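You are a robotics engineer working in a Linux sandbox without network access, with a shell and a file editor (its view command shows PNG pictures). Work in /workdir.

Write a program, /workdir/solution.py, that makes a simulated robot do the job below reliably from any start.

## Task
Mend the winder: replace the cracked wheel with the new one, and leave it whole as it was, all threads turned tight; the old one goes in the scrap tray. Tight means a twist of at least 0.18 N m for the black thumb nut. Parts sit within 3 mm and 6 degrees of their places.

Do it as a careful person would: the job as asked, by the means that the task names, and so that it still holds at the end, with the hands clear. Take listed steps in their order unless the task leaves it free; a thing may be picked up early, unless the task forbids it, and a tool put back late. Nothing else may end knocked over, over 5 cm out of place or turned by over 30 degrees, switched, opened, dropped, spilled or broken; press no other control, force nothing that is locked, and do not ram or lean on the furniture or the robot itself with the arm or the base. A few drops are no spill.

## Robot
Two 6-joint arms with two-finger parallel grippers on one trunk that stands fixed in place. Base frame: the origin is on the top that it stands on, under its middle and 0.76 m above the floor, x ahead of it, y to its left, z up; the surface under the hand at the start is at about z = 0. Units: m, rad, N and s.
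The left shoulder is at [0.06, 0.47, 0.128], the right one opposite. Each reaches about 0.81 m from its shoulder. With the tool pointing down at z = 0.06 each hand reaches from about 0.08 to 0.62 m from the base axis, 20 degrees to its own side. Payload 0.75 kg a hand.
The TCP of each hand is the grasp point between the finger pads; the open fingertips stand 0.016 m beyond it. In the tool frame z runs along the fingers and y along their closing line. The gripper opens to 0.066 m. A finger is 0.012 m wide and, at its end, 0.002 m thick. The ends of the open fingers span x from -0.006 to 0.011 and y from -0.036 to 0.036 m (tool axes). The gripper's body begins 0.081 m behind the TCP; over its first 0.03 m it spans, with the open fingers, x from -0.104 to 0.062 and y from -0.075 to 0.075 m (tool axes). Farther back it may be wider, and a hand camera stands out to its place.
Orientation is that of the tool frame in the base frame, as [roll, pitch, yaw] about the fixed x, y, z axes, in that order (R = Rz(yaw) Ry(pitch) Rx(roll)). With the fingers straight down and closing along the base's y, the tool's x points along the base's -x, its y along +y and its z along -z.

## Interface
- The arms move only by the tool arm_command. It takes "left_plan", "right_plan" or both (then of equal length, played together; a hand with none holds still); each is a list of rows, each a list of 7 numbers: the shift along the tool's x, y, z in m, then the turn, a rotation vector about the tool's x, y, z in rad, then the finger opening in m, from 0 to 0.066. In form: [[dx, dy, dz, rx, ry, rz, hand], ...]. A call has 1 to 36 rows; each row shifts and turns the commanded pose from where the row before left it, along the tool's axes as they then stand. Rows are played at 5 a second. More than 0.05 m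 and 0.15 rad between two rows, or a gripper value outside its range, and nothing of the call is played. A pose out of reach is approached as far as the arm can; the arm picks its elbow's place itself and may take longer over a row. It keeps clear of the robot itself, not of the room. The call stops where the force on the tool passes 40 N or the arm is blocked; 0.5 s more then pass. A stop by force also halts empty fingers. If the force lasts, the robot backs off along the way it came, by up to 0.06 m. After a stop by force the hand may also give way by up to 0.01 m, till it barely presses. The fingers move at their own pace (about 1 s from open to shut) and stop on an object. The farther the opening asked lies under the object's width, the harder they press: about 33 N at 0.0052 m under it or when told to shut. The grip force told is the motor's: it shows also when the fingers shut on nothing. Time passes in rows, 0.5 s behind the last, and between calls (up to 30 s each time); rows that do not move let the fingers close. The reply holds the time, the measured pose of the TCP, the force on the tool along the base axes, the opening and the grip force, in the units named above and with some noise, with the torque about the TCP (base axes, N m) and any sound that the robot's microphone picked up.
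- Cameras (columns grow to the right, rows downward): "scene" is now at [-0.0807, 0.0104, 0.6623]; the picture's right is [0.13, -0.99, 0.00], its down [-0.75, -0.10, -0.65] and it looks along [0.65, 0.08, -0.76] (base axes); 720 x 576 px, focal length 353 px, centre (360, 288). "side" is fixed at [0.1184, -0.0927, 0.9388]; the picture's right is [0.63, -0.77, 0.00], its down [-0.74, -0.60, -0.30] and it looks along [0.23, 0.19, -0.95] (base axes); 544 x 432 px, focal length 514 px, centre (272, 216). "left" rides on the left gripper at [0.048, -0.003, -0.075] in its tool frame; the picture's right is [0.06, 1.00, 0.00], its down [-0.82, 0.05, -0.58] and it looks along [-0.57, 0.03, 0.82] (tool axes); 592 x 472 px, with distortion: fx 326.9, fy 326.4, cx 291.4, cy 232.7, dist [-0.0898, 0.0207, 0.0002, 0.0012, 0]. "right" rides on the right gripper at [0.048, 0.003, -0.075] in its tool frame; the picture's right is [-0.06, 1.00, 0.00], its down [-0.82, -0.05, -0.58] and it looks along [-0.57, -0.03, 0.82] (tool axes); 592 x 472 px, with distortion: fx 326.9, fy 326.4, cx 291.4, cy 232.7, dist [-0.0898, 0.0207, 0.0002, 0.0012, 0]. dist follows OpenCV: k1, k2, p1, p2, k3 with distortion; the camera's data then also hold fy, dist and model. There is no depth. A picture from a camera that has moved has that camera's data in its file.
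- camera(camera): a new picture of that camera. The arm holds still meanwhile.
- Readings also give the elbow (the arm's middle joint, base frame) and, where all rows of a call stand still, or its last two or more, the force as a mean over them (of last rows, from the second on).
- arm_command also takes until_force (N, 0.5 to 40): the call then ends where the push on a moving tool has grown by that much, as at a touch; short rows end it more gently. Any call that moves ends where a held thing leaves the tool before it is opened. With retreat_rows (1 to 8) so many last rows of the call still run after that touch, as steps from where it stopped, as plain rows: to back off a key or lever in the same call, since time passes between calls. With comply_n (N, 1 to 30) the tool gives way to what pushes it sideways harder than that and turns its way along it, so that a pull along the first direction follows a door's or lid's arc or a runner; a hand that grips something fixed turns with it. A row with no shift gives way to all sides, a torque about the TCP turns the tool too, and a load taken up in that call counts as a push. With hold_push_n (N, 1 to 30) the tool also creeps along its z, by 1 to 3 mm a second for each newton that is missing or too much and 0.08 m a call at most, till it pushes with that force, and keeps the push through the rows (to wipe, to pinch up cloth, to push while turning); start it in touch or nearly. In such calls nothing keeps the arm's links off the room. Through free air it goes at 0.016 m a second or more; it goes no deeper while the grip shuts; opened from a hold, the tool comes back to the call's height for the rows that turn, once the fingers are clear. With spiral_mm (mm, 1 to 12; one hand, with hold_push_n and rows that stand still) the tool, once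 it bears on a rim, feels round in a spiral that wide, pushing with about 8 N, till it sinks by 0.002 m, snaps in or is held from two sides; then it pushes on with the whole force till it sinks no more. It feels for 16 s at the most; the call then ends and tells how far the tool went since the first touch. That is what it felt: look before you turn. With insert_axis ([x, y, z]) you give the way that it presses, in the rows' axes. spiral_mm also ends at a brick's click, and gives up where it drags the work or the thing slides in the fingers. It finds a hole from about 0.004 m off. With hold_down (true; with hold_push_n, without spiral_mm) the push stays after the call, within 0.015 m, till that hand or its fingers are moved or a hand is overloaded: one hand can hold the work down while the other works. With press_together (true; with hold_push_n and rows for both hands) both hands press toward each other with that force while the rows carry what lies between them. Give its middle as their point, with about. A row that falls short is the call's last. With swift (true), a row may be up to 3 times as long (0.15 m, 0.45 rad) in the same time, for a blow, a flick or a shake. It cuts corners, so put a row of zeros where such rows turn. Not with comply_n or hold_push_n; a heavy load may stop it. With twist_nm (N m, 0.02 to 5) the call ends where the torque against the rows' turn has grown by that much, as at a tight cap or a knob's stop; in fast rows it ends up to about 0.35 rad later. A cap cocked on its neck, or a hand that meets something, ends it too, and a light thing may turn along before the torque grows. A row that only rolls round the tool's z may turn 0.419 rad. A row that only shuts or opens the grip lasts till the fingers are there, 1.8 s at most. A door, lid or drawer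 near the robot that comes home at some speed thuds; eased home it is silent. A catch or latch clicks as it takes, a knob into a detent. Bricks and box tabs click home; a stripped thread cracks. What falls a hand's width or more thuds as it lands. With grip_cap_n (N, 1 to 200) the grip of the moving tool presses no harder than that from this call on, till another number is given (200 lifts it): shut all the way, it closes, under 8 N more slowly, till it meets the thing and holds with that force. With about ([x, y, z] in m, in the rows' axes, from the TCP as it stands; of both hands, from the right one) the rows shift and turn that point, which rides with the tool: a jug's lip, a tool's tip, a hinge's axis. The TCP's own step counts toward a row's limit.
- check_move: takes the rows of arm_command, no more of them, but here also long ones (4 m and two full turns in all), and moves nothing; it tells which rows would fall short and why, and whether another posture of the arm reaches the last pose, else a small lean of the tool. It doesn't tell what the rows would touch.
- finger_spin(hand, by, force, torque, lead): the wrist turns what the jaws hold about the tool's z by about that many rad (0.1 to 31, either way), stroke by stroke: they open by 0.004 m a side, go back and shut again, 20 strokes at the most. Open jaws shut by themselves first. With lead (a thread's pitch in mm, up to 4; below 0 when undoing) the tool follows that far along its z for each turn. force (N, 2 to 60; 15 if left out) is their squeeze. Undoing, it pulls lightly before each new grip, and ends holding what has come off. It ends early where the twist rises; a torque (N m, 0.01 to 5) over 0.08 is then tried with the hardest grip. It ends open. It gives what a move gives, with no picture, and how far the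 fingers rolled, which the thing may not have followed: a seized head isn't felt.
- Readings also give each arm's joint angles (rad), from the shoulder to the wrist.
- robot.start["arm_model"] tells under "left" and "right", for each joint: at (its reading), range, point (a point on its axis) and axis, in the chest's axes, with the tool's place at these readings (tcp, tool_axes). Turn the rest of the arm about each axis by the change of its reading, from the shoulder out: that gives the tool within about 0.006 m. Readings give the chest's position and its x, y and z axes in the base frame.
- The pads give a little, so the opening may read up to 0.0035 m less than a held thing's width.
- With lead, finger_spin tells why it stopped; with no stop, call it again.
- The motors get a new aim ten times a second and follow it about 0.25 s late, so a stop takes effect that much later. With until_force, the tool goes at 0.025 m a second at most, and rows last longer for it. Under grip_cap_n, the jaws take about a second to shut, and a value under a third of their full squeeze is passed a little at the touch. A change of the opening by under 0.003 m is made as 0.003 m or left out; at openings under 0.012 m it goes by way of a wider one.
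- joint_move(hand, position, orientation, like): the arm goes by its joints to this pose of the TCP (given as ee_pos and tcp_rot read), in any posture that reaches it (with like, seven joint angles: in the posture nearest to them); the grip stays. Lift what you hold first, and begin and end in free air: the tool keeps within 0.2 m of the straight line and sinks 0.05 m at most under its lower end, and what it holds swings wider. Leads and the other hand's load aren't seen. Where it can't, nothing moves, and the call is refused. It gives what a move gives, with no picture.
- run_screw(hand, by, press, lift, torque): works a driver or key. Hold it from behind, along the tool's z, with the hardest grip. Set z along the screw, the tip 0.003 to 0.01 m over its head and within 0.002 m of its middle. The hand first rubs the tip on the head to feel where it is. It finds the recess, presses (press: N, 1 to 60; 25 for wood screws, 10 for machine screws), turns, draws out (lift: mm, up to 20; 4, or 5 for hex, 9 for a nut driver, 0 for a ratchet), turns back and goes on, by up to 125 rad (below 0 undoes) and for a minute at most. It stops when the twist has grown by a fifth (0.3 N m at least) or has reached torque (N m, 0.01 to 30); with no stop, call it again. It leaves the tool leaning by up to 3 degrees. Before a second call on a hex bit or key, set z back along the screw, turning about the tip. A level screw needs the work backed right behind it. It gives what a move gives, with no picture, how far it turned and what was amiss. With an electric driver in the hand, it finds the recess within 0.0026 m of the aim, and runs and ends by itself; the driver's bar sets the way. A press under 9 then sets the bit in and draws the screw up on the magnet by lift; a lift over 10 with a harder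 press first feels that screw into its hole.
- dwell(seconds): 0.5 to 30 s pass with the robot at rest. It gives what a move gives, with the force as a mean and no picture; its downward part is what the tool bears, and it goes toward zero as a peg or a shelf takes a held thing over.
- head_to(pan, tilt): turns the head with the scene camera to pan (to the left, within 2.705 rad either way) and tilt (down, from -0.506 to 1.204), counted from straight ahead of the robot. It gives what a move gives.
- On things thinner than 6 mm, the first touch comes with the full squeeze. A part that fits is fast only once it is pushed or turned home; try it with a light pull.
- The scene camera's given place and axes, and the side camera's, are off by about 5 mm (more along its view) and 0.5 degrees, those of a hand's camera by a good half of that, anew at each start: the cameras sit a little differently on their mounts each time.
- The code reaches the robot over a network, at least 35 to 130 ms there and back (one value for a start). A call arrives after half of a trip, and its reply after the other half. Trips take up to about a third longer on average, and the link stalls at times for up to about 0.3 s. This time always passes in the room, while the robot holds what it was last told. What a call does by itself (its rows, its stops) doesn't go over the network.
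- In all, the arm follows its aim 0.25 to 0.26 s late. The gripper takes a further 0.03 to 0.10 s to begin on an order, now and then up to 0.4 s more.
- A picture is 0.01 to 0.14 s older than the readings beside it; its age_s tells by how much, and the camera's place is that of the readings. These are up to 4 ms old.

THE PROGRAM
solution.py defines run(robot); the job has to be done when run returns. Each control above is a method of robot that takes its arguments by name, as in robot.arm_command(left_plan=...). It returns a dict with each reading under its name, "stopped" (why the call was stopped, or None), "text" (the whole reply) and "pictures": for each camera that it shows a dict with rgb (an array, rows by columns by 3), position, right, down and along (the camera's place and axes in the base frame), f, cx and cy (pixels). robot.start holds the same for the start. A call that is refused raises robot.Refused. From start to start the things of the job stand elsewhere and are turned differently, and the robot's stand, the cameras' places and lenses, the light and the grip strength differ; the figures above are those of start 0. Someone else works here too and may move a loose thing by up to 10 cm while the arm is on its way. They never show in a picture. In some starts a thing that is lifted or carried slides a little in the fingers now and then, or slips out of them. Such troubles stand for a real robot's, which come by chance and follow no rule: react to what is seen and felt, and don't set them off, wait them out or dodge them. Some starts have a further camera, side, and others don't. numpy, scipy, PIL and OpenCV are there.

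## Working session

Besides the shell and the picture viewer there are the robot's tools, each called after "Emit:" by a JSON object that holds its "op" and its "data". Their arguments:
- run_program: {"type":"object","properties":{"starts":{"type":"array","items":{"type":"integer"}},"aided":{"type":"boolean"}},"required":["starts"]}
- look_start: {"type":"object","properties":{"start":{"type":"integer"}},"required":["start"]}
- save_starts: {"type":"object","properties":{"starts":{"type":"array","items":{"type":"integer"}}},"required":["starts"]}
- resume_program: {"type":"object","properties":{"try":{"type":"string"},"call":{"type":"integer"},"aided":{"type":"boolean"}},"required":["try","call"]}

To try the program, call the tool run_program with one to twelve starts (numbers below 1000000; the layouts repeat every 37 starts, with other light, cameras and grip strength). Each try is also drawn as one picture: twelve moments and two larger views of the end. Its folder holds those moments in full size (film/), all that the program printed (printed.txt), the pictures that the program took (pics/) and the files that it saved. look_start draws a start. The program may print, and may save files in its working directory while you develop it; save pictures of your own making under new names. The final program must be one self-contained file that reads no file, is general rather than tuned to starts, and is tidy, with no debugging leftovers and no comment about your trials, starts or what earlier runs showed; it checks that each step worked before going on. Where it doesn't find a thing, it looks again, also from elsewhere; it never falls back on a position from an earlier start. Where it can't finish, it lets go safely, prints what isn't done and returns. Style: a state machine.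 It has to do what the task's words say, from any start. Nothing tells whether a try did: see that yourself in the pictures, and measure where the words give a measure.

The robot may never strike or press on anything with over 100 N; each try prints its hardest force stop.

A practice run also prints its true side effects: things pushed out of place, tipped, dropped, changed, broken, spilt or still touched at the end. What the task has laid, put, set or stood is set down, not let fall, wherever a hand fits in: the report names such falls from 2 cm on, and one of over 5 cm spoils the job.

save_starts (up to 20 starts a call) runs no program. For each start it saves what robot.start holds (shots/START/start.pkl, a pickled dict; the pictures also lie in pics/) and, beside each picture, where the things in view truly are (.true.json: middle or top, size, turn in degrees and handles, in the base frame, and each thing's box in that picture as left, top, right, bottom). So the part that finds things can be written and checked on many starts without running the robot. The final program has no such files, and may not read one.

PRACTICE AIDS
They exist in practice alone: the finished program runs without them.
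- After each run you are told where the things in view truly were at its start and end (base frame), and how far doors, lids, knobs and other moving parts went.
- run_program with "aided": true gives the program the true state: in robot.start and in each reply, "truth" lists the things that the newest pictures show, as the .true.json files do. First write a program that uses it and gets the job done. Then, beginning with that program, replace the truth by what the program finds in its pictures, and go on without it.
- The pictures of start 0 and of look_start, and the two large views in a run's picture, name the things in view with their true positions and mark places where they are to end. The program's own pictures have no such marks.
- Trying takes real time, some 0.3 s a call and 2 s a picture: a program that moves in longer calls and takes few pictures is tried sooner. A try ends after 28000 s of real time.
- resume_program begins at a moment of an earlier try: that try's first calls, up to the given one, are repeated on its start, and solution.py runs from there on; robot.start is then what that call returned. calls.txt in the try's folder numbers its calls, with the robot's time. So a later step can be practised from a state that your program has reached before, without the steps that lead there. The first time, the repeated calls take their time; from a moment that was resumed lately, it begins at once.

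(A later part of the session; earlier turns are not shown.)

```bash
cd /workdir; mkdir -p dev; cat > dev/tab.py <<'E'
import json,pickle,glob,numpy as np
for s in range(37):
    th={}
    for c in ['scene','side','left','right']:
        try: T=json.load(open(f'shots/{s}/pics/000_{c}.true.json'))['things']
        except Exception as e: print('no',s,c); continue
        for t in T:
            k=(t['name'],tuple(t.get('centre',t.get('top',[]))))
            th[k]=t
    S=pickle.load(open(f'shots/{s}/start.pkl','rb'))
    print('---',s,S['left_ee_pos'],S['right_ee_pos'],S['chest position'],S['head pan, tilt'],list(S['pictures']))
    print('   '+'; '.join(f"{t['name']} {t['centre']} y{t.get('yaw')}" + (f" sz{t['size']}" if 'wheel' in t['name'] or 'winder' in t['name'] or 'bridge' in t['name'] else '') for k,t in sorted(th.items()) if 'centre' in t and any(w in t['name'] for w in ['wheel','bobbin winder','tray','nut','bridge','board'])))
E
python3 dev/tab.py
```

```text
--- 0 [0.3318, 0.1263, 0.2612] [0.3292, -0.131, 0.2697] [0.0001, 0.0, 0.128] [0.129, 0.86] ['scene', 'right', 'left', 'side']
   beige work board [0.34, 0.0, 0.012] y-90.0; black thumb nut [0.274, 0.0, 0.067] y-90.0; black thumb nut [0.356, 0.0, 0.067] y-90.0; bobbin winder [0.315, 0.0, 0.042] y-90.0 sz[0.22, 0.112, 0.065]; cracked wheel [0.315, 0.0, 0.039] y-90.0 sz[0.04, 0.039, 0.025]; crank wheel [0.315, 0.061, 0.047] y-90.0 sz[0.08, 0.08, 0.041]; new wheel [0.295, -0.185, 0.022] y-90.0 sz[0.04, 0.039, 0.025]; scrap tray [0.32, 0.195, 0.02] y-90.0; steel bridge [0.315, 0.0, 0.056] y-90.0 sz[0.02, 0.106, 0.008]
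--- 1 [0.3237, 0.1446, 0.2246] [0.2717, -0.1004, 0.2731] [0.0, -0.0001, 0.128] [-0.08, 0.979] ['scene', 'right', 'left', 'side']
   beige work board [0.34, 0.0, 0.012] y-90.0; black thumb nut [0.274, 0.0, 0.067] y-90.0; black thumb nut [0.356, 0.0, 0.067] y-90.0; bobbin winder [0.315, 0.0, 0.042] y-90.0 sz[0.22, 0.112, 0.065]; cracked wheel [0.315, 0.0, 0.039] y-90.0 sz[0.04, 0.039, 0.025]; crank wheel [0.315, 0.061, 0.047] y-90.0 sz[0.08, 0.08, 0.041]; new wheel [0.295, -0.185, 0.022] y-90.0 sz[0.04, 0.039, 0.025]; scrap tray [0.32, 0.195, 0.02] y-90.0; steel bridge [0.315, 0.0, 0.056] y-90.0 sz[0.02, 0.106, 0.008]
--- 2 [0.3281, 0.1336, 0.2247] [0.3166, -0.1591, 0.2252] [0.0, -0.0001, 0.128] [0.127, 0.902] ['scene', 'right', 'left', 'side']
   beige work board [0.34, 0.0, 0.012] y-90.0; black thumb nut [0.274, 0.0, 0.067] y-90.0; black thumb nut [0.356, 0.0, 0.067] y-90.0; bobbin winder [0.315, 0.0, 0.042] y-90.0 sz[0.22, 0.112, 0.065]; cracked wheel [0.315, 0.0, 0.039] y-90.0 sz[0.04, 0.039, 0.025]; crank wheel [0.315, 0.061, 0.047] y-90.0 sz[0.08, 0.08, 0.041]; new wheel [0.295, -0.185, 0.022] y-90.0 sz[0.04, 0.039, 0.025]; scrap tray [0.32, 0.195, 0.02] y-90.0; steel bridge [0.315, 0.0, 0.056] y-90.0 sz[0.02, 0.106, 0.008]
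--- 3 [0.322, 0.1481, 0.2254] [0.3397, -0.1, 0.2242] [-0.0001, 0.0001, 0.1283] [0.003, 0.892] ['scene', 'right', 'left', 'side']
   beige work board [0.34, 0.0, 0.012] y-90.0; black thumb nut [0.274, 0.0, 0.067] y-90.0; black thumb nut [0.356, 0.0, 0.067] y-90.0; bobbin winder [0.315, 0.0, 0.042] y-90.0 sz[0.22, 0.112, 0.065]; cracked wheel [0.315, 0.0, 0.039] y-90.0 sz[0.04, 0.039, 0.025]; crank wheel [0.315, 0.061, 0.047] y-90.0 sz[0.08, 0.08, 0.041]; new wheel [0.295, -0.185, 0.022] y-90.0 sz[0.04, 0.039, 0.025]; scrap tray [0.32, 0.195, 0.02] y-90.0; steel bridge [0.315, 0.0, 0.056] y-90.0 sz[0.02, 0.106, 0.008]
--- 4 [0.331, 0.128, 0.2696] [0.329, -0.1308, 0.2256] [-0.0001, 0.0, 0.1282] [-0.272, 1.068] ['scene', 'right', 'left', 'side']
   beige work board [0.34, 0.0, 0.012] y-90.0; black thumb nut [0.274, 0.0, 0.067] y-90.0; black thumb nut [0.356, 0.0, 0.067] y-90.0; bobbin winder [0.315, 0.0, 0.042] y-90.0 sz[0.22, 0.112, 0.065]; cracked wheel [0.315, 0.0, 0.039] y-90.0 sz[0.04, 0.039, 0.025]; crank wheel [0.315, 0.061, 0.047] y-90.0 sz[0.08, 0.08, 0.041]; new wheel [0.295, -0.185, 0.022] y-90.0 sz[0.04, 0.039, 0.025]; scrap tray [0.32, 0.195, 0.02] y-90.0; steel bridge [0.315, 0.0, 0.056] y-90.0 sz[0.02, 0.106, 0.008]
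--- 5 [0.3315, 0.1267, 0.2745] [0.33, -0.1276, 0.2241] [0.0, 0.0, 0.1279] [-0.197, 0.899] ['scene', 'right', 'left', 'side']
   beige work board [0.29, 0.0, 0.012] y-90.0; black thumb nut [0.224, 0.0, 0.067] y-90.0; black thumb nut [0.306, 0.0, 0.067] y-90.0; bobbin winder [0.265, 0.0, 0.042] y-90.0 sz[0.22, 0.112, 0.065]; cracked wheel [0.265, 0.0, 0.039] y-90.0 sz[0.04, 0.039, 0.025]; crank wheel [0.265, 0.061, 0.047] y-90.0 sz[0.08, 0.08, 0.041]; new wheel [0.245, -0.185, 0.022] y-90.0 sz[0.04, 0.039, 0.025]; scrap tray [0.27, 0.195, 0.02] y-90.0; steel bridge [0.265, 0.0, 0.056] y-90.0 sz[0.02, 0.106, 0.008]
--- 6 [0.3179, 0.1567, 0.2258] [0.322, -0.1476, 0.2243] [0.0001, 0.0001, 0.128] [0.044, 0.911] ['scene', 'right', 'left', 'side']
   beige work board [0.29, 0.0, 0.012] y-90.0; black thumb nut [0.224, 0.0, 0.067] y-90.0; black thumb nut [0.306, 0.0, 0.067] y-90.0; bobbin winder [0.265, 0.0, 0.042] y-90.0 sz[0.22, 0.112, 0.065]; cracked wheel [0.265, 0.0, 0.039] y-90.0 sz[0.04, 0.039, 0.025]; crank wheel [0.265, 0.061, 0.047] y-90.0 sz[0.08, 0.08, 0.041]; new wheel [0.245, -0.185, 0.022] y-90.0 sz[0.04, 0.039, 0.025]; scrap tray [0.27, 0.195, 0.02] y-90.0; steel bridge [0.265, 0.0, 0.056] y-90.0 sz[0.02, 0.106, 0.008]
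--- 7 [0.3118, 0.1681, 0.2807] [0.3164, -0.1592, 0.2249] [0.0, 0.0, 0.128] [0.131, 1.197] ['scene', 'right', 'left', 'side']
   beige work board [0.34, 0.0, 0.012] y-90.0; black thumb nut [0.274, 0.0, 0.067] y-90.0; black thumb nut [0.356, 0.0, 0.067] y-90.0; bobbin winder [0.315, 0.0, 0.042] y-90.0 sz[0.22, 0.112, 0.065]; cracked wheel [0.315, 0.0, 0.039] y-90.0 sz[0.04, 0.039, 0.025]; crank wheel [0.315, 0.061, 0.047] y-90.0 sz[0.08, 0.08, 0.041]; new wheel [0.295, -0.185, 0.022] y-90.0 sz[0.04, 0.039, 0.025]; scrap tray [0.32, 0.195, 0.02] y-90.0; steel bridge [0.315, 0.0, 0.056] y-90.0 sz[0.02, 0.106, 0.008]
--- 8 [0.3087, 0.1741, 0.2903] [0.3342, -0.118, 0.2249] [-0.0002, -0.0001, 0.1279] [-0.176, 1.14] ['scene', 'right', 'left', 'side']
   beige work board [0.34, 0.0, 0.012] y-90.0; black thumb nut [0.274, 0.0, 0.067] y-90.0; black thumb nut [0.356, 0.0, 0.067] y-90.0; bobbin winder [0.315, 0.0, 0.042] y-90.0 sz[0.22, 0.112, 0.065]; cracked wheel [0.315, 0.0, 0.039] y-90.0 sz[0.04, 0.039, 0.025]; crank wheel [0.315, 0.061, 0.047] y-90.0 sz[0.08, 0.08, 0.041]; new wheel [0.295, -0.185, 0.022] y-90.0 sz[0.04, 0.039, 0.025]; scrap tray [0.32, 0.195, 0.02] y-90.0; steel bridge [0.315, 0.0, 0.056] y-90.0 sz[0.02, 0.106, 0.008]
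--- 9 [0.3313, 0.1254, 0.2245] [0.3148, -0.1628, 0.2639] [-0.0001, -0.0, 0.128] [-0.213, 0.826] ['scene', 'right', 'left', 'side']
   beige work board [0.34, 0.0, 0.012] y-90.0; black thumb nut [0.274, 0.0, 0.067] y-90.0; black thumb nut [0.356, 0.0, 0.067] y-90.0; bobbin winder [0.315, 0.0, 0.042] y-90.0 sz[0.22, 0.112, 0.065]; cracked wheel [0.315, 0.0, 0.039] y-90.0 sz[0.04, 0.039, 0.025]; crank wheel [0.315, 0.061, 0.047] y-90.0 sz[0.08, 0.08, 0.041]; new wheel [0.295, -0.185, 0.022] y-90.0 sz[0.04, 0.039, 0.025]; scrap tray [0.32, 0.195, 0.02] y-90.0; steel bridge [0.315, 0.0, 0.056] y-90.0 sz[0.02, 0.106, 0.008]
--- 10 [0.3232, 0.1443, 0.2249] [0.3226, -0.1461, 0.2506] [0.0001, -0.0001, 0.1281] [-0.03, 1.18] ['scene', 'right', 'left', 'side']
   beige work board [0.34, 0.0, 0.012] y-90.0; black thumb nut [0.274, 0.0, 0.067] y-90.0; black thumb nut [0.356, 0.0, 0.067] y-90.0; bobbin winder [0.315, 0.0, 0.042] y-90.0 sz[0.22, 0.112, 0.065]; cracked wheel [0.315, 0.0, 0.039] y-90.0 sz[0.04, 0.039, 0.025]; crank wheel [0.315, 0.061, 0.047] y-90.0 sz[0.08, 0.08, 0.041]; new wheel [0.295, -0.185, 0.022] y-90.0 sz[0.04, 0.039, 0.025]; scrap tray [0.32, 0.195, 0.02] y-90.0; steel bridge [0.315, 0.0, 0.056] y-90.0 sz[0.02, 0.106, 0.008]
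--- 11 [0.2982, 0.2944, 0.3411] [0.2897, -0.0076, 0.2234] [0.0001, 0.0002, 0.1282] [0.093, 0.853] ['scene', 'right', 'left', 'side']
   beige work board [0.34, 0.1, 0.012] y-90.0; black thumb nut [0.274, 0.1, 0.067] y-90.0; black thumb nut [0.356, 0.1, 0.067] y-90.0; bobbin winder [0.315, 0.1, 0.042] y-90.0 sz[0.22, 0.112, 0.065]; cracked wheel [0.315, 0.1, 0.039] y-90.0 sz[0.04, 0.039, 0.025]; crank wheel [0.315, 0.161, 0.047] y-90.0 sz[0.08, 0.08, 0.041]; new wheel [0.295, -0.085, 0.022] y-90.0 sz[0.04, 0.039, 0.025]; scrap tray [0.32, 0.295, 0.02] y-90.0; steel bridge [0.315, 0.1, 0.056] y-90.0 sz[0.02, 0.106, 0.008]
--- 12 [0.3327, 0.122, 0.2246] [0.3161, -0.1591, 0.2508] [0.0001, -0.0, 0.1279] [-0.136, 0.897] ['scene', 'right', 'left', 'side']
   beige work board [0.29, 0.0, 0.012] y-90.0; black thumb nut [0.224, 0.0, 0.067] y-90.0; black thumb nut [0.306, 0.0, 0.067] y-90.0; bobbin winder [0.265, 0.0, 0.042] y-90.0 sz[0.22, 0.112, 0.065]; cracked wheel [0.265, 0.0, 0.039] y-90.0 sz[0.04, 0.039, 0.025]; crank wheel [0.265, 0.061, 0.047] y-90.0 sz[0.08, 0.08, 0.041]; new wheel [0.245, -0.185, 0.022] y-90.0 sz[0.04, 0.039, 0.025]; scrap tray [0.27, 0.195, 0.02] y-90.0; steel bridge [0.265, 0.0, 0.056] y-90.0 sz[0.02, 0.106, 0.008]
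--- 13 [0.3002, 0.292, 0.3122] [0.2901, -0.0064, 0.2235] [-0.0, 0.0, 0.1279] [0.48, 0.799] ['scene', 'right', 'left', 'side']
   beige work board [0.34, 0.1, 0.012] y-90.0; black thumb nut [0.274, 0.1, 0.067] y-90.0; black thumb nut [0.356, 0.1, 0.067] y-90.0; bobbin winder [0.315, 0.1, 0.042] y-90.0 sz[0.22, 0.112, 0.065]; cracked wheel [0.315, 0.1, 0.039] y-90.0 sz[0.04, 0.039, 0.025]; crank wheel [0.315, 0.161, 0.047] y-90.0 sz[0.08, 0.08, 0.041]; new wheel [0.295, -0.085, 0.022] y-90.0 sz[0.04, 0.039, 0.025]; scrap tray [0.32, 0.295, 0.02] y-90.0; steel bridge [0.315, 0.1, 0.056] y-90.0 sz[0.02, 0.106, 0.008]
--- 14 [0.3349, 0.115, 0.2243] [0.3219, -0.1487, 0.2734] [-0.0001, 0.0, 0.128] [0.098, 1.031] ['scene', 'right', 'left', 'side']
   beige work board [0.34, 0.0, 0.012] y-90.0; black thumb nut [0.274, 0.0, 0.067] y-90.0; black thumb nut [0.356, 0.0, 0.067] y-90.0; bobbin winder [0.315, 0.0, 0.042] y-90.0 sz[0.22, 0.112, 0.065]; cracked wheel [0.315, 0.0, 0.039] y-90.0 sz[0.04, 0.039, 0.025]; crank wheel [0.315, 0.061, 0.047] y-90.0 sz[0.08, 0.08, 0.041]; new wheel [0.295, -0.185, 0.022] y-90.0 sz[0.04, 0.039, 0.025]; scrap tray [0.32, 0.195, 0.02] y-90.0; steel bridge [0.315, 0.0, 0.056] y-90.0 sz[0.02, 0.106, 0.008]
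--- 15 [0.3341, 0.1182, 0.2248] [0.3253, -0.14, 0.2495] [-0.0001, -0.0, 0.1282] [-0.138, 0.939] ['scene', 'right', 'left', 'side']
   beige work board [0.34, 0.0, 0.012] y-90.0; black thumb nut [0.274, 0.0, 0.067] y-90.0; black thumb nut [0.356, 0.0, 0.067] y-90.0; bobbin winder [0.315, 0.0, 0.042] y-90.0 sz[0.22, 0.112, 0.065]; cracked wheel [0.315, 0.0, 0.039] y-90.0 sz[0.04, 0.039, 0.025]; crank wheel [0.315, 0.061, 0.047] y-90.0 sz[0.08, 0.08, 0.041]; new wheel [0.295, -0.185, 0.022] y-90.0 sz[0.04, 0.039, 0.025]; scrap tray [0.32, 0.195, 0.02] y-90.0; steel bridge [0.315, 0.0, 0.056] y-90.0 sz[0.02, 0.106, 0.008]
--- 16 [0.3273, 0.1362, 0.2245] [0.3261, -0.1391, 0.2624] [0.0001, -0.0001, 0.1281] [0.197, 0.946] ['scene', 'right', 'left', 'side']
   beige work board [0.34, 0.0, 0.012] y-90.0; black thumb nut [0.274, 0.0, 0.067] y-90.0; black thumb nut [0.356, 0.0, 0.067] y-90.0; bobbin winder [0.315, 0.0, 0.042] y-90.0 sz[0.22, 0.112, 0.065]; cracked wheel [0.315, 0.0, 0.039] y-90.0 sz[0.04, 0.039, 0.025]; crank wheel [0.315, 0.061, 0.047] y-90.0 sz[0.08, 0.08, 0.041]; new wheel [0.295, -0.185, 0.022] y-90.0 sz[0.04, 0.039, 0.025]; scrap tray [0.32, 0.195, 0.02] y-90.0; steel bridge [0.315, 0.0, 0.056] y-90.0 sz[0.02, 0.106, 0.008]
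--- 17 [0.3246, 0.1415, 0.2645] [0.3319, -0.1237, 0.2247] [0.0, -0.0, 0.128] [-0.038, 0.806] ['scene', 'right', 'left', 'side']
   beige work board [0.34, 0.0, 0.012] y-90.0; black thumb nut [0.274, 0.0, 0.067] y-90.0; black thumb nut [0.356, 0.0, 0.067] y-90.0; bobbin winder [0.315, 0.0, 0.042] y-90.0 sz[0.22, 0.112, 0.065]; cracked wheel [0.315, 0.0, 0.039] y-90.0 sz[0.04, 0.039, 0.025]; crank wheel [0.315, 0.061, 0.047] y-90.0 sz[0.08, 0.08, 0.041]; new wheel [0.295, -0.185, 0.022] y-90.0 sz[0.04, 0.039, 0.025]; scrap tray [0.32, 0.195, 0.02] y-90.0; steel bridge [0.315, 0.0, 0.056] y-90.0 sz[0.02, 0.106, 0.008]
--- 18 [0.3171, 0.1573, 0.2246] [0.268, -0.1123, 0.2252] [-0.0001, -0.0001, 0.128] [-0.063, 0.951] ['scene', 'right', 'left', 'side']
   beige work board [0.34, 0.0, 0.012] y-90.0; black thumb nut [0.274, 0.0, 0.067] y-90.0; black thumb nut [0.356, 0.0, 0.067] y-90.0; bobbin winder [0.315, 0.0, 0.042] y-90.0 sz[0.22, 0.112, 0.065]; cracked wheel [0.315, 0.0, 0.039] y-90.0 sz[0.04, 0.039, 0.025]; crank wheel [0.315, 0.061, 0.047] y-90.0 sz[0.08, 0.08, 0.041]; new wheel [0.295, -0.185, 0.022] y-90.0 sz[0.04, 0.039, 0.025]; scrap tray [0.32, 0.195, 0.02] y-90.0; steel bridge [0.315, 0.0, 0.056] y-90.0 sz[0.02, 0.106, 0.008]
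--- 19 [0.3179, 0.1563, 0.2251] [0.3177, -0.1567, 0.2251] [-0.0002, -0.0001, 0.128] [0.084, 1.011] ['scene', 'right', 'left', 'side']
   beige work board [0.34, 0.0, 0.012] y-90.0; black thumb nut [0.274, 0.0, 0.067] y-90.0; black thumb nut [0.356, 0.0, 0.067] y-90.0; bobbin winder [0.315, 0.0, 0.042] y-90.0 sz[0.22, 0.112, 0.065]; cracked wheel [0.315, 0.0, 0.039] y-90.0 sz[0.04, 0.039, 0.025]; crank wheel [0.315, 0.061, 0.047] y-90.0 sz[0.08, 0.08, 0.041]; new wheel [0.295, -0.185, 0.022] y-90.0 sz[0.04, 0.039, 0.025]; scrap tray [0.32, 0.195, 0.02] y-90.0; steel bridge [0.315, 0.0, 0.056] y-90.0 sz[0.02, 0.106, 0.008]
--- 20 [0.3239, 0.1438, 0.2245] [0.334, -0.1183, 0.2244] [0.0001, 0.0, 0.1281] [0.145, 0.878] ['scene', 'right', 'left', 'side']
   beige work board [0.34, 0.0, 0.012] y-90.0; black thumb nut [0.274, 0.0, 0.067] y-90.0; black thumb nut [0.356, 0.0, 0.067] y-90.0; bobbin winder [0.315, 0.0, 0.042] y-90.0 sz[0.22, 0.112, 0.065]; cracked wheel [0.315, 0.0, 0.039] y-90.0 sz[0.04, 0.039, 0.025]; crank wheel [0.315, 0.061, 0.047] y-90.0 sz[0.08, 0.08, 0.041]; new wheel [0.295, -0.185, 0.022] y-90.0 sz[0.04, 0.039, 0.025]; scrap tray [0.32, 0.195, 0.02] y-90.0; steel bridge [0.315, 0.0, 0.056] y-90.0 sz[0.02, 0.106, 0.008]
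--- 21 [0.3299, 0.1286, 0.2246] [0.3251, -0.1412, 0.257] [0.0001, -0.0, 0.1281] [0.117, 1.021] ['scene', 'right', 'left', 'side']
   beige work board [0.34, 0.0, 0.012] y-90.0; black thumb nut [0.274, 0.0, 0.067] y-90.0; black thumb nut [0.356, 0.0, 0.067] y-90.0; bobbin winder [0.315, 0.0, 0.042] y-90.0 sz[0.22, 0.112, 0.065]; cracked wheel [0.315, 0.0, 0.039] y-90.0 sz[0.04, 0.039, 0.025]; crank wheel [0.315, 0.061, 0.047] y-90.0 sz[0.08, 0.08, 0.041]; new wheel [0.295, -0.185, 0.022] y-90.0 sz[0.04, 0.039, 0.025]; scrap tray [0.32, 0.195, 0.02] y-90.0; steel bridge [0.315, 0.0, 0.056] y-90.0 sz[0.02, 0.106, 0.008]
--- 22 [0.3116, 0.1692, 0.2845] [0.3247, -0.143, 0.2248] [0.0001, 0.0001, 0.1282] [0.159, 1.009] ['scene', 'right', 'left', 'side']
   beige work board [0.34, 0.0, 0.012] y-90.0; black thumb nut [0.274, 0.0, 0.067] y-90.0; black thumb nut [0.356, 0.0, 0.067] y-90.0; bobbin winder [0.315, 0.0, 0.042] y-90.0 sz[0.22, 0.112, 0.065]; cracked wheel [0.315, 0.0, 0.039] y-90.0 sz[0.04, 0.039, 0.025]; crank wheel [0.315, 0.061, 0.047] y-90.0 sz[0.08, 0.08, 0.041]; new wheel [0.295, -0.185, 0.022] y-90.0 sz[0.04, 0.039, 0.025]; scrap tray [0.32, 0.195, 0.02] y-90.0; steel bridge [0.315, 0.0, 0.056] y-90.0 sz[0.02, 0.106, 0.008]
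--- 23 [0.3656, 0.2524, 0.2257] [0.3474, -0.0685, 0.223] [-0.0001, -0.0001, 0.128] [0.122, 1.03] ['scene', 'right', 'left', 'side']
   beige work board [0.34, 0.05, 0.012] y-90.0; black thumb nut [0.274, 0.05, 0.067] y-90.0; black thumb nut [0.356, 0.05, 0.067] y-90.0; bobbin winder [0.315, 0.05, 0.042] y-90.0 sz[0.22, 0.112, 0.065]; cracked wheel [0.315, 0.05, 0.039] y-90.0 sz[0.04, 0.039, 0.025]; crank wheel [0.315, 0.111, 0.047] y-90.0 sz[0.08, 0.08, 0.041]; new wheel [0.295, -0.135, 0.022] y-90.0 sz[0.04, 0.039, 0.025]; scrap tray [0.32, 0.245, 0.02] y-90.0; steel bridge [0.315, 0.05, 0.056] y-90.0 sz[0.02, 0.106, 0.008]
--- 24 [0.3627, 0.2089, 0.2249] [0.3504, -0.0524, 0.2235] [-0.0, 0.0001, 0.128] [-0.002, 1.155] ['scene', 'right', 'left', 'side']
   beige work board [0.29, 0.05, 0.012] y-90.0; black thumb nut [0.224, 0.05, 0.067] y-90.0; black thumb nut [0.306, 0.05, 0.067] y-90.0; bobbin winder [0.265, 0.05, 0.042] y-90.0 sz[0.22, 0.112, 0.065]; cracked wheel [0.265, 0.05, 0.039] y-90.0 sz[0.04, 0.039, 0.025]; crank wheel [0.265, 0.111, 0.047] y-90.0 sz[0.08, 0.08, 0.041]; new wheel [0.245, -0.135, 0.022] y-90.0 sz[0.04, 0.039, 0.025]; scrap tray [0.27, 0.245, 0.02] y-90.0; steel bridge [0.265, 0.05, 0.056] y-90.0 sz[0.02, 0.106, 0.008]
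--- 25 [0.3691, 0.198, 0.2251] [0.3189, -0.154, 0.2253] [-0.0002, -0.0, 0.1281] [0.031, 1.134] ['scene', 'right', 'left', 'side']
   beige work board [0.34, 0.0, 0.012] y-90.0; black thumb nut [0.274, 0.0, 0.067] y-90.0; black thumb nut [0.356, 0.0, 0.067] y-90.0; bobbin winder [0.315, 0.0, 0.042] y-90.0 sz[0.22, 0.112, 0.065]; cracked wheel [0.315, 0.0, 0.039] y-90.0 sz[0.04, 0.039, 0.025]; crank wheel [0.315, 0.061, 0.047] y-90.0 sz[0.08, 0.08, 0.041]; new wheel [0.295, -0.185, 0.022] y-90.0 sz[0.04, 0.039, 0.025]; scrap tray [0.32, 0.195, 0.02] y-90.0; steel bridge [0.315, 0.0, 0.056] y-90.0 sz[0.02, 0.106, 0.008]
--- 26 [0.3315, 0.1254, 0.2599] [0.3367, -0.1094, 0.2242] [0.0001, -0.0001, 0.128] [-0.017, 0.897] ['scene', 'right', 'left', 'side']
   beige work board [0.34, 0.0, 0.012] y-90.0; black thumb nut [0.274, 0.0, 0.067] y-90.0; black thumb nut [0.356, 0.0, 0.067] y-90.0; bobbin winder [0.315, 0.0, 0.042] y-90.0 sz[0.22, 0.112, 0.065]; cracked wheel [0.315, 0.0, 0.039] y-90.0 sz[0.04, 0.039, 0.025]; crank wheel [0.315, 0.061, 0.047] y-90.0 sz[0.08, 0.08, 0.041]; new wheel [0.295, -0.185, 0.022] y-90.0 sz[0.04, 0.039, 0.025]; scrap tray [0.32, 0.195, 0.02] y-90.0; steel bridge [0.315, 0.0, 0.056] y-90.0 sz[0.02, 0.106, 0.008]
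--- 27 [0.3177, 0.1569, 0.2253] [0.3345, -0.1152, 0.2242] [0.0001, 0.0001, 0.1279] [0.222, 1.14] ['scene', 'right', 'left', 'side']
   beige work board [0.34, 0.0, 0.012] y-90.0; black thumb nut [0.274, 0.0, 0.067] y-90.0; black thumb nut [0.356, 0.0, 0.067] y-90.0; bobbin winder [0.315, 0.0, 0.042] y-90.0 sz[0.22, 0.112, 0.065]; cracked wheel [0.315, 0.0, 0.039] y-90.0 sz[0.04, 0.039, 0.025]; crank wheel [0.315, 0.061, 0.047] y-90.0 sz[0.08, 0.08, 0.041]; new wheel [0.295, -0.185, 0.022] y-90.0 sz[0.04, 0.039, 0.025]; scrap tray [0.32, 0.195, 0.02] y-90.0; steel bridge [0.315, 0.0, 0.056] y-90.0 sz[0.02, 0.106, 0.008]
--- 28 [0.3211, 0.149, 0.2248] [0.3351, -0.1144, 0.224] [0.0, -0.0001, 0.1281] [-0.087, 1.068] ['scene', 'right', 'left', 'side']
   beige work board [0.34, 0.0, 0.012] y-90.0; black thumb nut [0.274, 0.0, 0.067] y-90.0; black thumb nut [0.356, 0.0, 0.067] y-90.0; bobbin winder [0.315, 0.0, 0.042] y-90.0 sz[0.22, 0.112, 0.065]; cracked wheel [0.315, 0.0, 0.039] y-90.0 sz[0.04, 0.039, 0.025]; crank wheel [0.315, 0.061, 0.047] y-90.0 sz[0.08, 0.08, 0.041]; new wheel [0.295, -0.185, 0.022] y-90.0 sz[0.04, 0.039, 0.025]; scrap tray [0.32, 0.195, 0.02] y-90.0; steel bridge [0.315, 0.0, 0.056] y-90.0 sz[0.02, 0.106, 0.008]
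--- 29 [0.3641, 0.2059, 0.2254] [0.3328, -0.1212, 0.2247] [0.0001, -0.0001, 0.1281] [0.113, 0.925] ['scene', 'right', 'left', 'side']
   beige work board [0.34, 0.0, 0.012] y-90.0; black thumb nut [0.274, 0.0, 0.067] y-90.0; black thumb nut [0.356, 0.0, 0.067] y-90.0; bobbin winder [0.315, 0.0, 0.042] y-90.0 sz[0.22, 0.112, 0.065]; cracked wheel [0.315, 0.0, 0.039] y-90.0 sz[0.04, 0.039, 0.025]; crank wheel [0.315, 0.061, 0.047] y-90.0 sz[0.08, 0.08, 0.041]; new wheel [0.295, -0.185, 0.022] y-90.0 sz[0.04, 0.039, 0.025]; scrap tray [0.32, 0.195, 0.02] y-90.0; steel bridge [0.315, 0.0, 0.056] y-90.0 sz[0.02, 0.106, 0.008]
--- 30 [0.3212, 0.1498, 0.2246] [0.3372, -0.108, 0.2246] [0.0, 0.0001, 0.1281] [0.267, 0.948] ['scene', 'right', 'left', 'side']
   beige work board [0.34, 0.0, 0.012] y-90.0; black thumb nut [0.274, 0.0, 0.067] y-90.0; black thumb nut [0.356, 0.0, 0.067] y-90.0; bobbin winder [0.315, 0.0, 0.042] y-90.0 sz[0.22, 0.112, 0.065]; cracked wheel [0.315, 0.0, 0.039] y-90.0 sz[0.04, 0.039, 0.025]; crank wheel [0.315, 0.061, 0.047] y-90.0 sz[0.08, 0.08, 0.041]; new wheel [0.295, -0.185, 0.022] y-90.0 sz[0.04, 0.039, 0.025]; scrap tray [0.32, 0.195, 0.02] y-90.0; steel bridge [0.315, 0.0, 0.056] y-90.0 sz[0.02, 0.106, 0.008]
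--- 31 [0.3303, 0.1274, 0.2251] [0.3231, -0.1452, 0.2539] [-0.0001, -0.0, 0.128] [-0.086, 0.995] ['scene', 'right', 'left', 'side']
   beige work board [0.34, 0.0, 0.012] y-90.0; black thumb nut [0.274, 0.0, 0.067] y-90.0; black thumb nut [0.356, 0.0, 0.067] y-90.0; bobbin winder [0.315, 0.0, 0.042] y-90.0 sz[0.22, 0.112, 0.065]; cracked wheel [0.315, 0.0, 0.039] y-90.0 sz[0.04, 0.039, 0.025]; crank wheel [0.315, 0.061, 0.047] y-90.0 sz[0.08, 0.08, 0.041]; new wheel [0.295, -0.185, 0.022] y-90.0 sz[0.04, 0.039, 0.025]; scrap tray [0.32, 0.195, 0.02] y-90.0; steel bridge [0.315, 0.0, 0.056] y-90.0 sz[0.02, 0.106, 0.008]
--- 32 [0.31, 0.173, 0.2839] [0.2753, -0.0912, 0.282] [0.0, -0.0001, 0.1278] [0.106, 0.993] ['scene', 'right', 'left', 'side']
   beige work board [0.34, 0.0, 0.012] y-90.0; black thumb nut [0.274, 0.0, 0.067] y-90.0; black thumb nut [0.356, 0.0, 0.067] y-90.0; bobbin winder [0.315, 0.0, 0.042] y-90.0 sz[0.22, 0.112, 0.065]; cracked wheel [0.315, 0.0, 0.039] y-90.0 sz[0.04, 0.039, 0.025]; crank wheel [0.315, 0.061, 0.047] y-90.0 sz[0.08, 0.08, 0.041]; new wheel [0.295, -0.185, 0.022] y-90.0 sz[0.04, 0.039, 0.025]; scrap tray [0.32, 0.195, 0.02] y-90.0; steel bridge [0.315, 0.0, 0.056] y-90.0 sz[0.02, 0.106, 0.008]
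--- 33 [0.3309, 0.1278, 0.2553] [0.3257, -0.1391, 0.267] [0.0003, -0.0001, 0.128] [-0.075, 0.808] ['scene', 'right', 'left', 'side']
   beige work board [0.34, 0.0, 0.012] y-90.0; black thumb nut [0.274, 0.0, 0.067] y-90.0; black thumb nut [0.356, 0.0, 0.067] y-90.0; bobbin winder [0.315, 0.0, 0.042] y-90.0 sz[0.22, 0.112, 0.065]; cracked wheel [0.315, 0.0, 0.039] y-90.0 sz[0.04, 0.039, 0.025]; crank wheel [0.315, 0.061, 0.047] y-90.0 sz[0.08, 0.08, 0.041]; new wheel [0.295, -0.185, 0.022] y-90.0 sz[0.04, 0.039, 0.025]; scrap tray [0.32, 0.195, 0.02] y-90.0; steel bridge [0.315, 0.0, 0.056] y-90.0 sz[0.02, 0.106, 0.008]
--- 34 [0.3016, 0.1861, 0.2503] [0.3474, -0.0705, 0.2239] [-0.0003, 0.0, 0.128] [0.304, 1.157] ['scene', 'right', 'left', 'side']
   beige work board [0.29, 0.05, 0.012] y-90.0; black thumb nut [0.224, 0.05, 0.067] y-90.0; black thumb nut [0.306, 0.05, 0.067] y-90.0; bobbin winder [0.265, 0.05, 0.042] y-90.0 sz[0.22, 0.112, 0.065]; cracked wheel [0.265, 0.05, 0.039] y-90.0 sz[0.04, 0.039, 0.025]; crank wheel [0.265, 0.111, 0.047] y-90.0 sz[0.08, 0.08, 0.041]; new wheel [0.245, -0.135, 0.022] y-90.0 sz[0.04, 0.039, 0.025]; scrap tray [0.27, 0.245, 0.02] y-90.0; steel bridge [0.265, 0.05, 0.056] y-90.0 sz[0.02, 0.106, 0.008]
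--- 35 [0.3207, 0.1507, 0.2246] [0.318, -0.1557, 0.2254] [0.0001, 0.0, 0.1281] [-0.005, 1.002] ['scene', 'right', 'left', 'side']
   beige work board [0.34, 0.0, 0.012] y-90.0; black thumb nut [0.274, 0.0, 0.067] y-90.0; black thumb nut [0.356, 0.0, 0.067] y-90.0; bobbin winder [0.315, 0.0, 0.042] y-90.0 sz[0.22, 0.112, 0.065]; cracked wheel [0.315, 0.0, 0.039] y-90.0 sz[0.04, 0.039, 0.025]; crank wheel [0.315, 0.061, 0.047] y-90.0 sz[0.08, 0.08, 0.041]; new wheel [0.295, -0.185, 0.022] y-90.0 sz[0.04, 0.039, 0.025]; scrap tray [0.32, 0.195, 0.02] y-90.0; steel bridge [0.315, 0.0, 0.056] y-90.0 sz[0.02, 0.106, 0.008]
--- 36 [0.3336, 0.2536, 0.2541] [0.3432, -0.0881, 0.2235] [0.0001, -0.0001, 0.1279] [0.339, 1.201] ['scene', 'right', 'left', 'side']
   beige work board [0.29, 0.05, 0.012] y-90.0; black thumb nut [0.224, 0.05, 0.067] y-90.0; black thumb nut [0.306, 0.05, 0.067] y-90.0; bobbin winder [0.265, 0.05, 0.042] y-90.0 sz[0.22, 0.112, 0.065]; cracked wheel [0.265, 0.05, 0.039] y-90.0 sz[0.04, 0.039, 0.025]; crank wheel [0.265, 0.111, 0.047] y-90.0 sz[0.08, 0.08, 0.041]; new wheel [0.245, -0.135, 0.022] y-90.0 sz[0.04, 0.039, 0.025]; scrap tray [0.27, 0.245, 0.02] y-90.0; steel bridge [0.265, 0.05, 0.056] y-90.0 sz[0.02, 0.106, 0.008]
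```

```bash
cd /workdir; cat > dev/mont.py <<'E'
import pickle,sys,numpy as np,cv2
cam=sys.argv[1]; ss=list(map(int,sys.argv[3:])); 
ims=[]
for s in ss:
    S=pickle.load(open(f'shots/{s}/start.pkl','rb'))
    im=S['pictures'][cam]['rgb'][:,:,::-1].copy()
    im=cv2.resize(im,(600,480),interpolation=cv2.INTER_AREA)
    cv2.putText(im,str(s),(5,25),0,0.9,(0,255,255),2)
    ims.append(im)
while len(ims)%3: ims.append(ims[0]*0)
cv2.imwrite(sys.argv[2],np.vstack([np.hstack(ims[i:i+3]) for i in range(0,len(ims),3)]))
E
python3 dev/mont.py scene dev/m1.png 0 1 2 3 4 5 6 7 8; python3 - <<'E'
import pickle,cv2
S=pickle.load(open('/workdir/shots/0/start.pkl','rb'))
im=S['pictures']['left']['rgb'][:,:,::-1]
a=cv2.resize(im[0:220,0:480],None,fx=3,fy=3,interpolation=cv2.INTER_CUBIC)
im=S['pictures']['right']['rgb'][:,:,::-1]
b=cv2.resize(im[0:220,112:592],None,fx=3,fy=3,interpolation=cv2.INTER_CUBIC)
import numpy as np
cv2.imwrite('/workdir/dev/a.png',np.vstack([a,b]))
E
```

```text
(no output)
```

View /workdir/dev/m1.png

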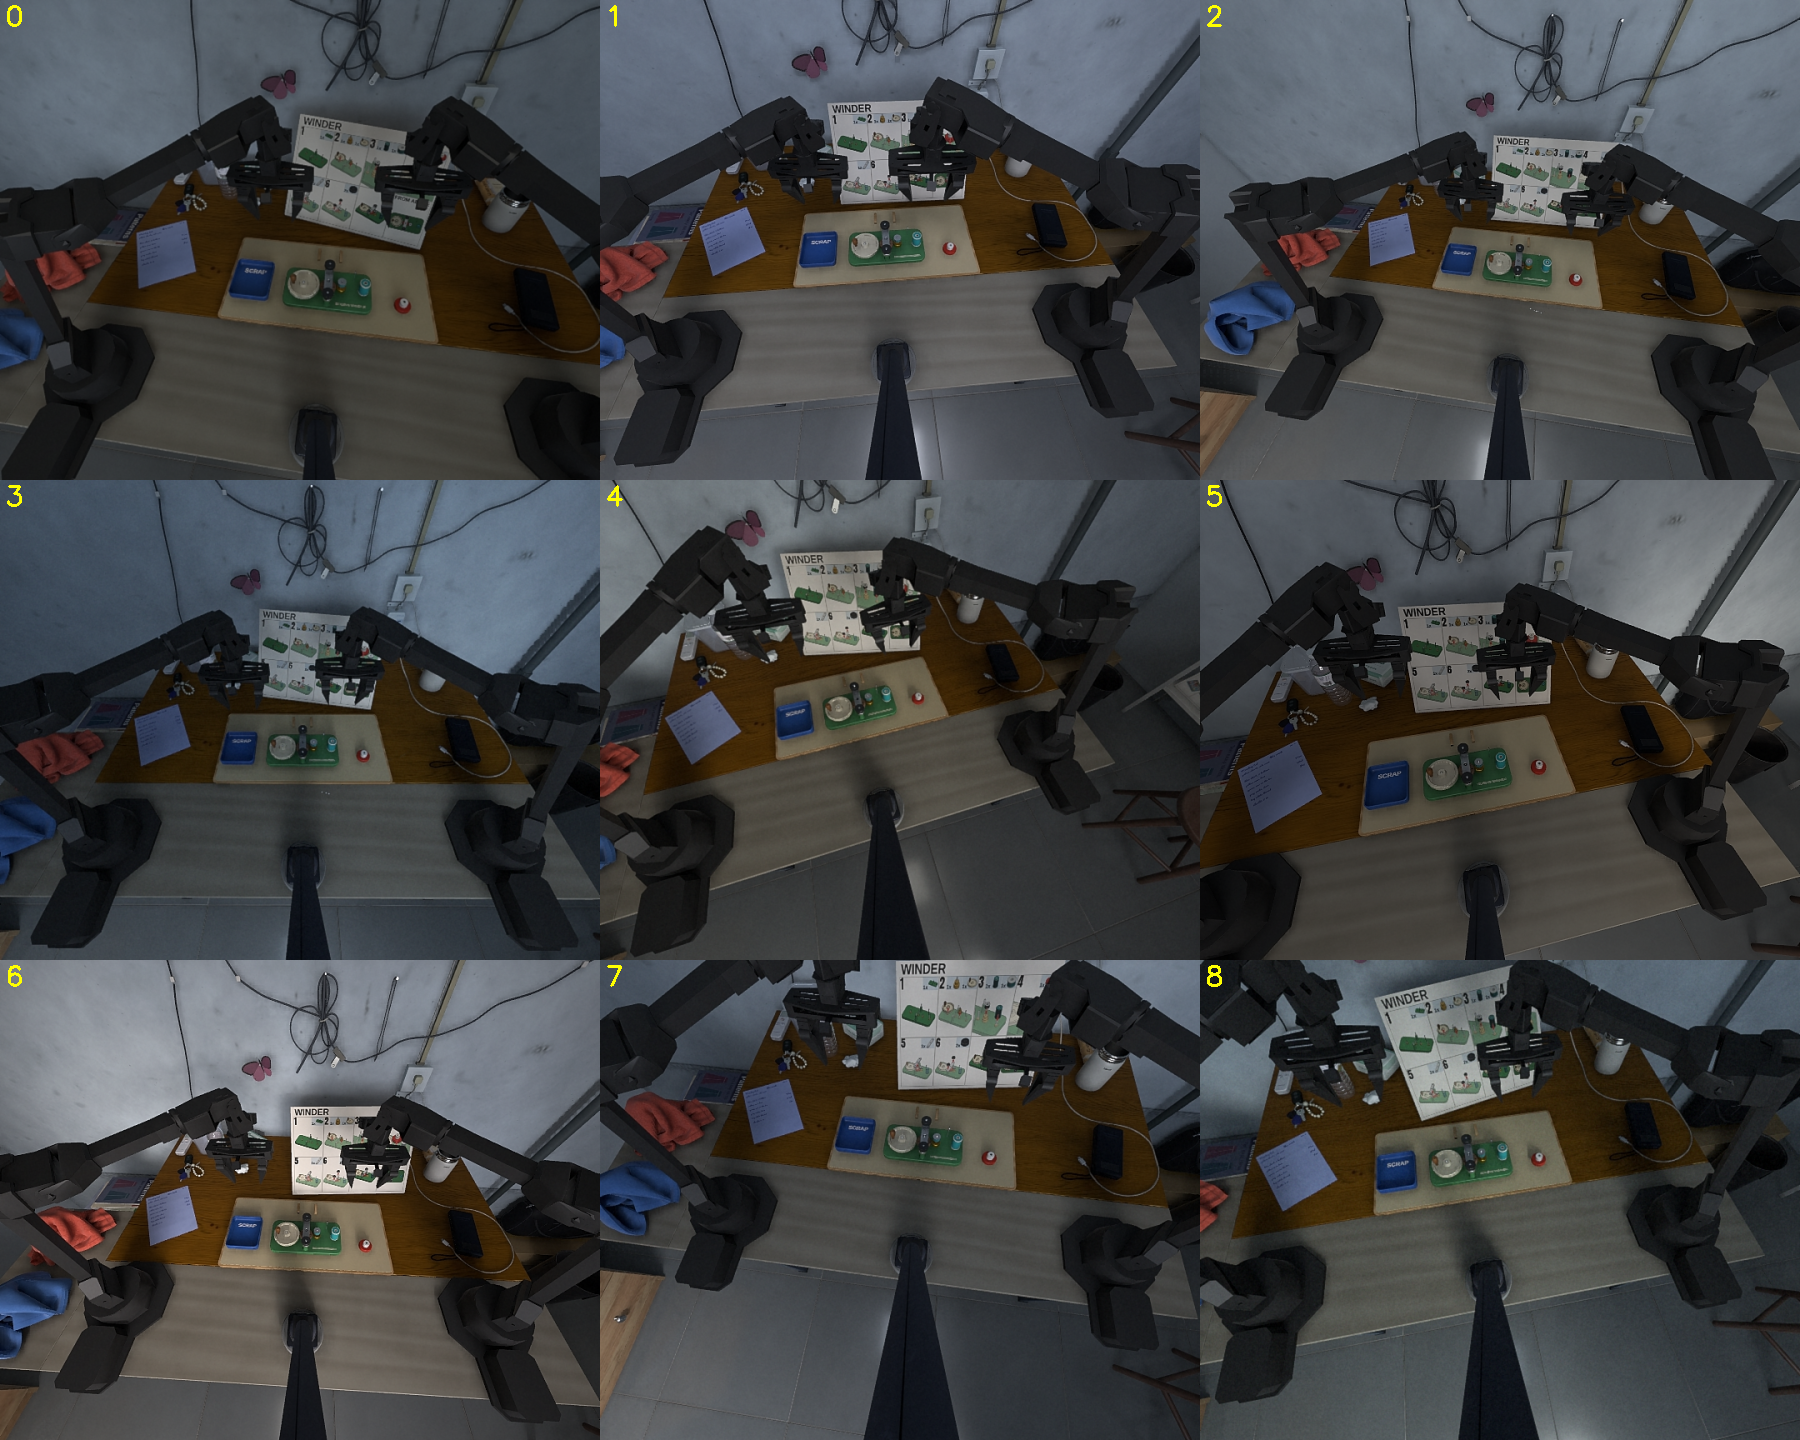

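View /workdir/dev/a.png

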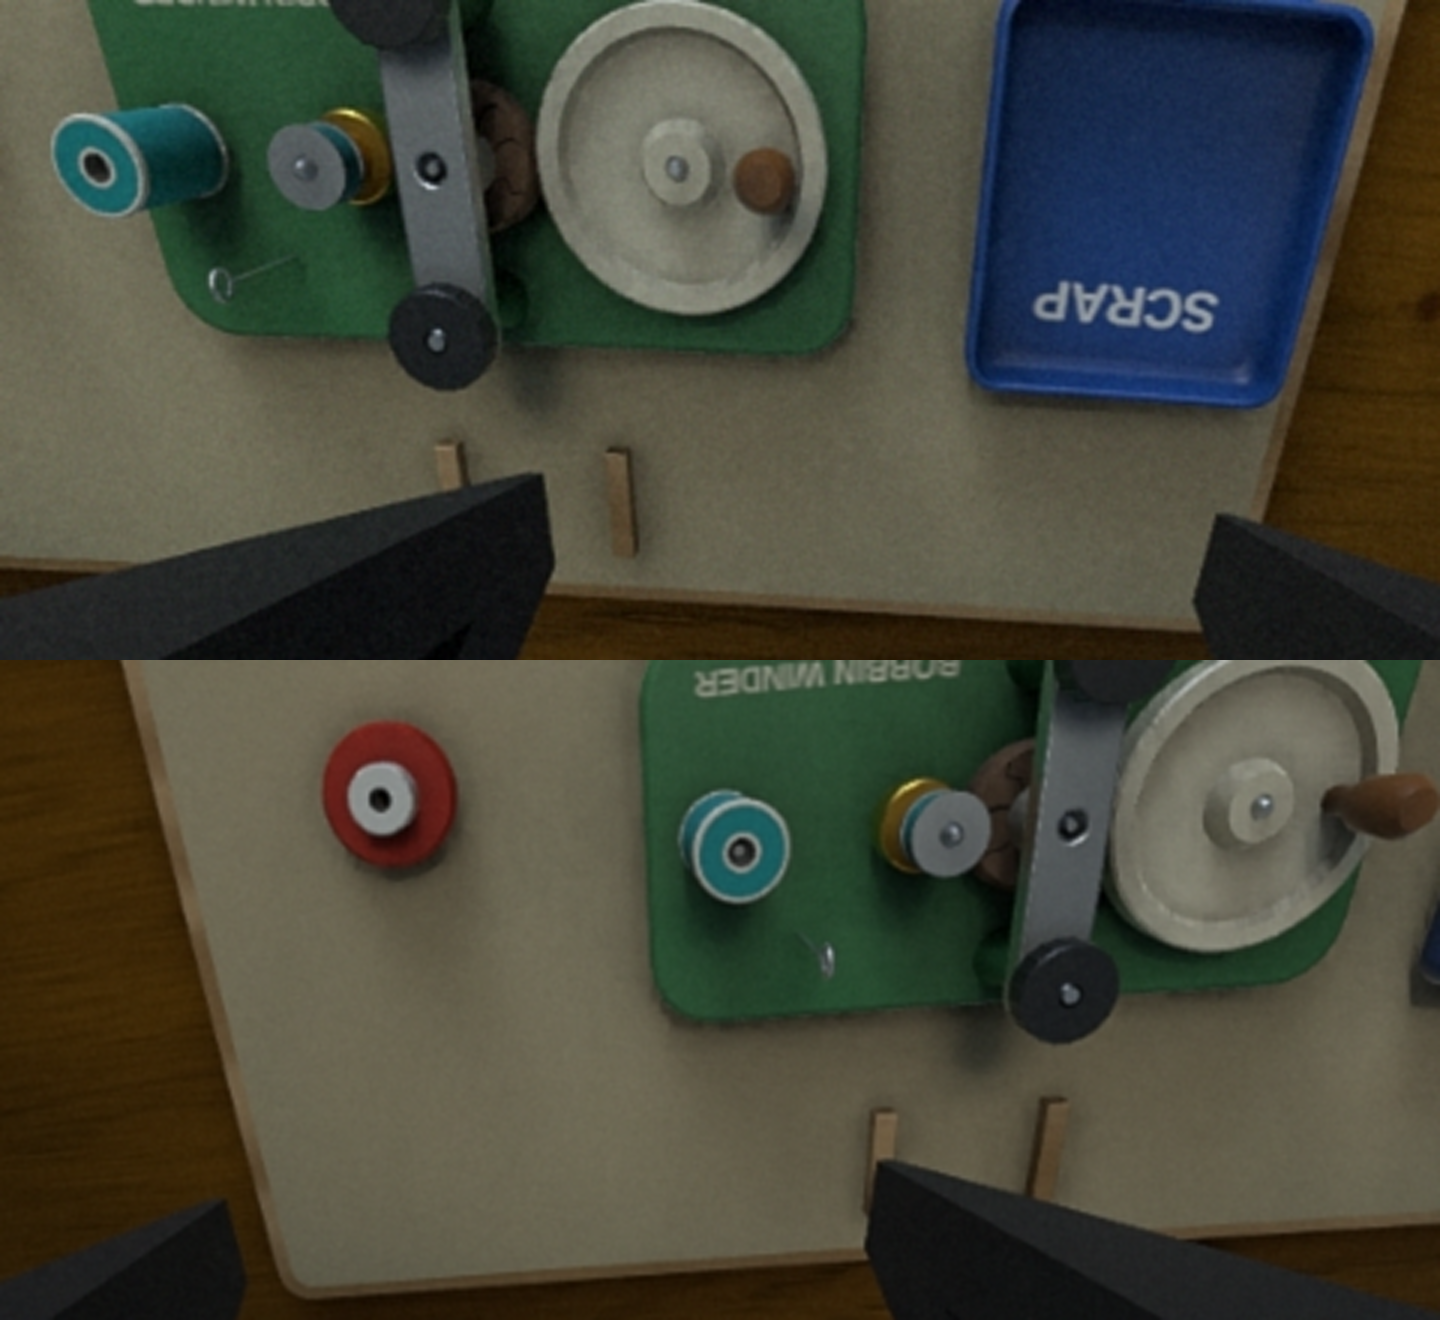

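```bash
cd /workdir; cat > dev/lib0.py <<'E'
import numpy as np, pickle, math, time
from scipy.spatial.transform import Rotation as Rot
np.set_printoptions(precision=4, suppress=True, linewidth=200)
DOWN=np.diag([-1.,1.,-1.])
def Rz(a): return Rot.from_euler('z',a).as_matrix()
def rv(v): return Rot.from_rotvec(v).as_matrix()
class X:
    def __init__(s,robot):
        s.r=robot; s.last=robot.start; s.gap={'left':0.066,'right':0.066}; s.log=[]
    def pose(s,h):
        return np.array(s.last[h+'_ee_pos']),Rot.from_euler('xyz',s.last[h+'_tcp_rot']).as_matrix()
    def call(s,name,**k):
        r=getattr(s.r,name)(**k)
        if 'left_ee_pos' in r: s.last=r
        s.log.append((name,k,r))
        return r
    def rows(s,h,dp,dR=None,step=0.03,astep=0.14):
        p,R=s.pose(h)
        w=np.zeros(3) if dR is None else Rot.from_matrix(R.T@dR@R).as_rotvec()
        n=max(1,math.ceil(np.linalg.norm(dp)/step),math.ceil(np.linalg.norm(w)/astep))
        out=[]
        for i in range(n):
            out.append([*map(float,R.T@np.array(dp)/n),*map(float,w/n),s.gap[h]]); R=R@rv(w/n)
        return out
    def shift(s,h,dp,dR=None,step=0.03,extra=0,**k):
        rows=s.rows(h,dp,dR,step)+[[0]*6+[s.gap[h]]]*extra
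        return s.call('arm_command',**{h+'_plan':rows},**k)
    def goto(s,h,p,R=None,n=1,**k):
        for i in range(n):
            p0,R0=s.pose(h)
            r=s.shift(h,np.array(p)-p0,None if R is None else R@R0.T,**k)
        return r
    def show(s,h,tag=''):
        p,R=s.pose(h); r=s.last
        print(tag,'t',r['t'],p*1000,np.degrees(Rot.from_matrix(R@DOWN.T).as_rotvec()).round(2),'F',r[h+'_contact_force'],'T',r[h+'_ft_torque'],'gap',r[h+'_finger_gap'],r[h+'_finger_force'],r['stopped'] or '')
    def pic(s,c): return s.call('camera',camera=c)
    def save(s,n='log.pkl'): pickle.dump((s.r.start,s.log),open(n,'wb'))
E
cat > dev/e1.py <<'E'
def run(robot):
    x=X(robot); h='left'
    try:
        r=x.goto('right',[0.25,-0.32,0.25],DOWN); print(r['text']); print(r.keys(), r['pictures'].keys())
        x.pic('scene')
        x.goto(h,[0.30,0.0,0.16],DOWN); x.show(h,'A'); r=x.pic(h); print(r['text'],r.keys())
        for i in range(2): x.shift(h,[0,0,0]); x.show(h,'zero')
        x.goto(h,[0.30,0.0,0.12],DOWN); x.show(h,'B'); x.pic(h)
        for d in ([1,0,0],[0,1,0],[0,0,1]):
            for sg in (1,-1):
                for i in range(6): x.shift(h,np.array(d)*sg*0.001); x.show(h,f'{d} {sg}')
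        x.pic(h)
        x.goto(h,[0.33,0.0,0.12],Rz(np.pi/2)@DOWN); x.show(h,'C'); x.pic(h)
        x.goto(h,[0.33,0.0,0.12],DOWN); x.goto(h,[0.33,0.0,0.12],Rz(-np.pi/2)@DOWN); x.show(h,'D'); x.pic(h)
        x.goto(h,[0.38,0.05,0.12],DOWN); x.show(h,'E'); x.pic(h)
        x.goto(h,[0.36,0.03,0.20],rv([0,-0.5,0])@DOWN); x.show(h,'F'); x.pic(h)
        for g in (0.04,0.02,0.0):
            x.gap[h]=g; x.shift(h,[0,0,0]); x.show(h,'gap'); x.pic(h)
        x.pic('scene')
    finally: x.save()
E
cat dev/lib0.py dev/e1.py > solution.py
```

```text
(no output)
```

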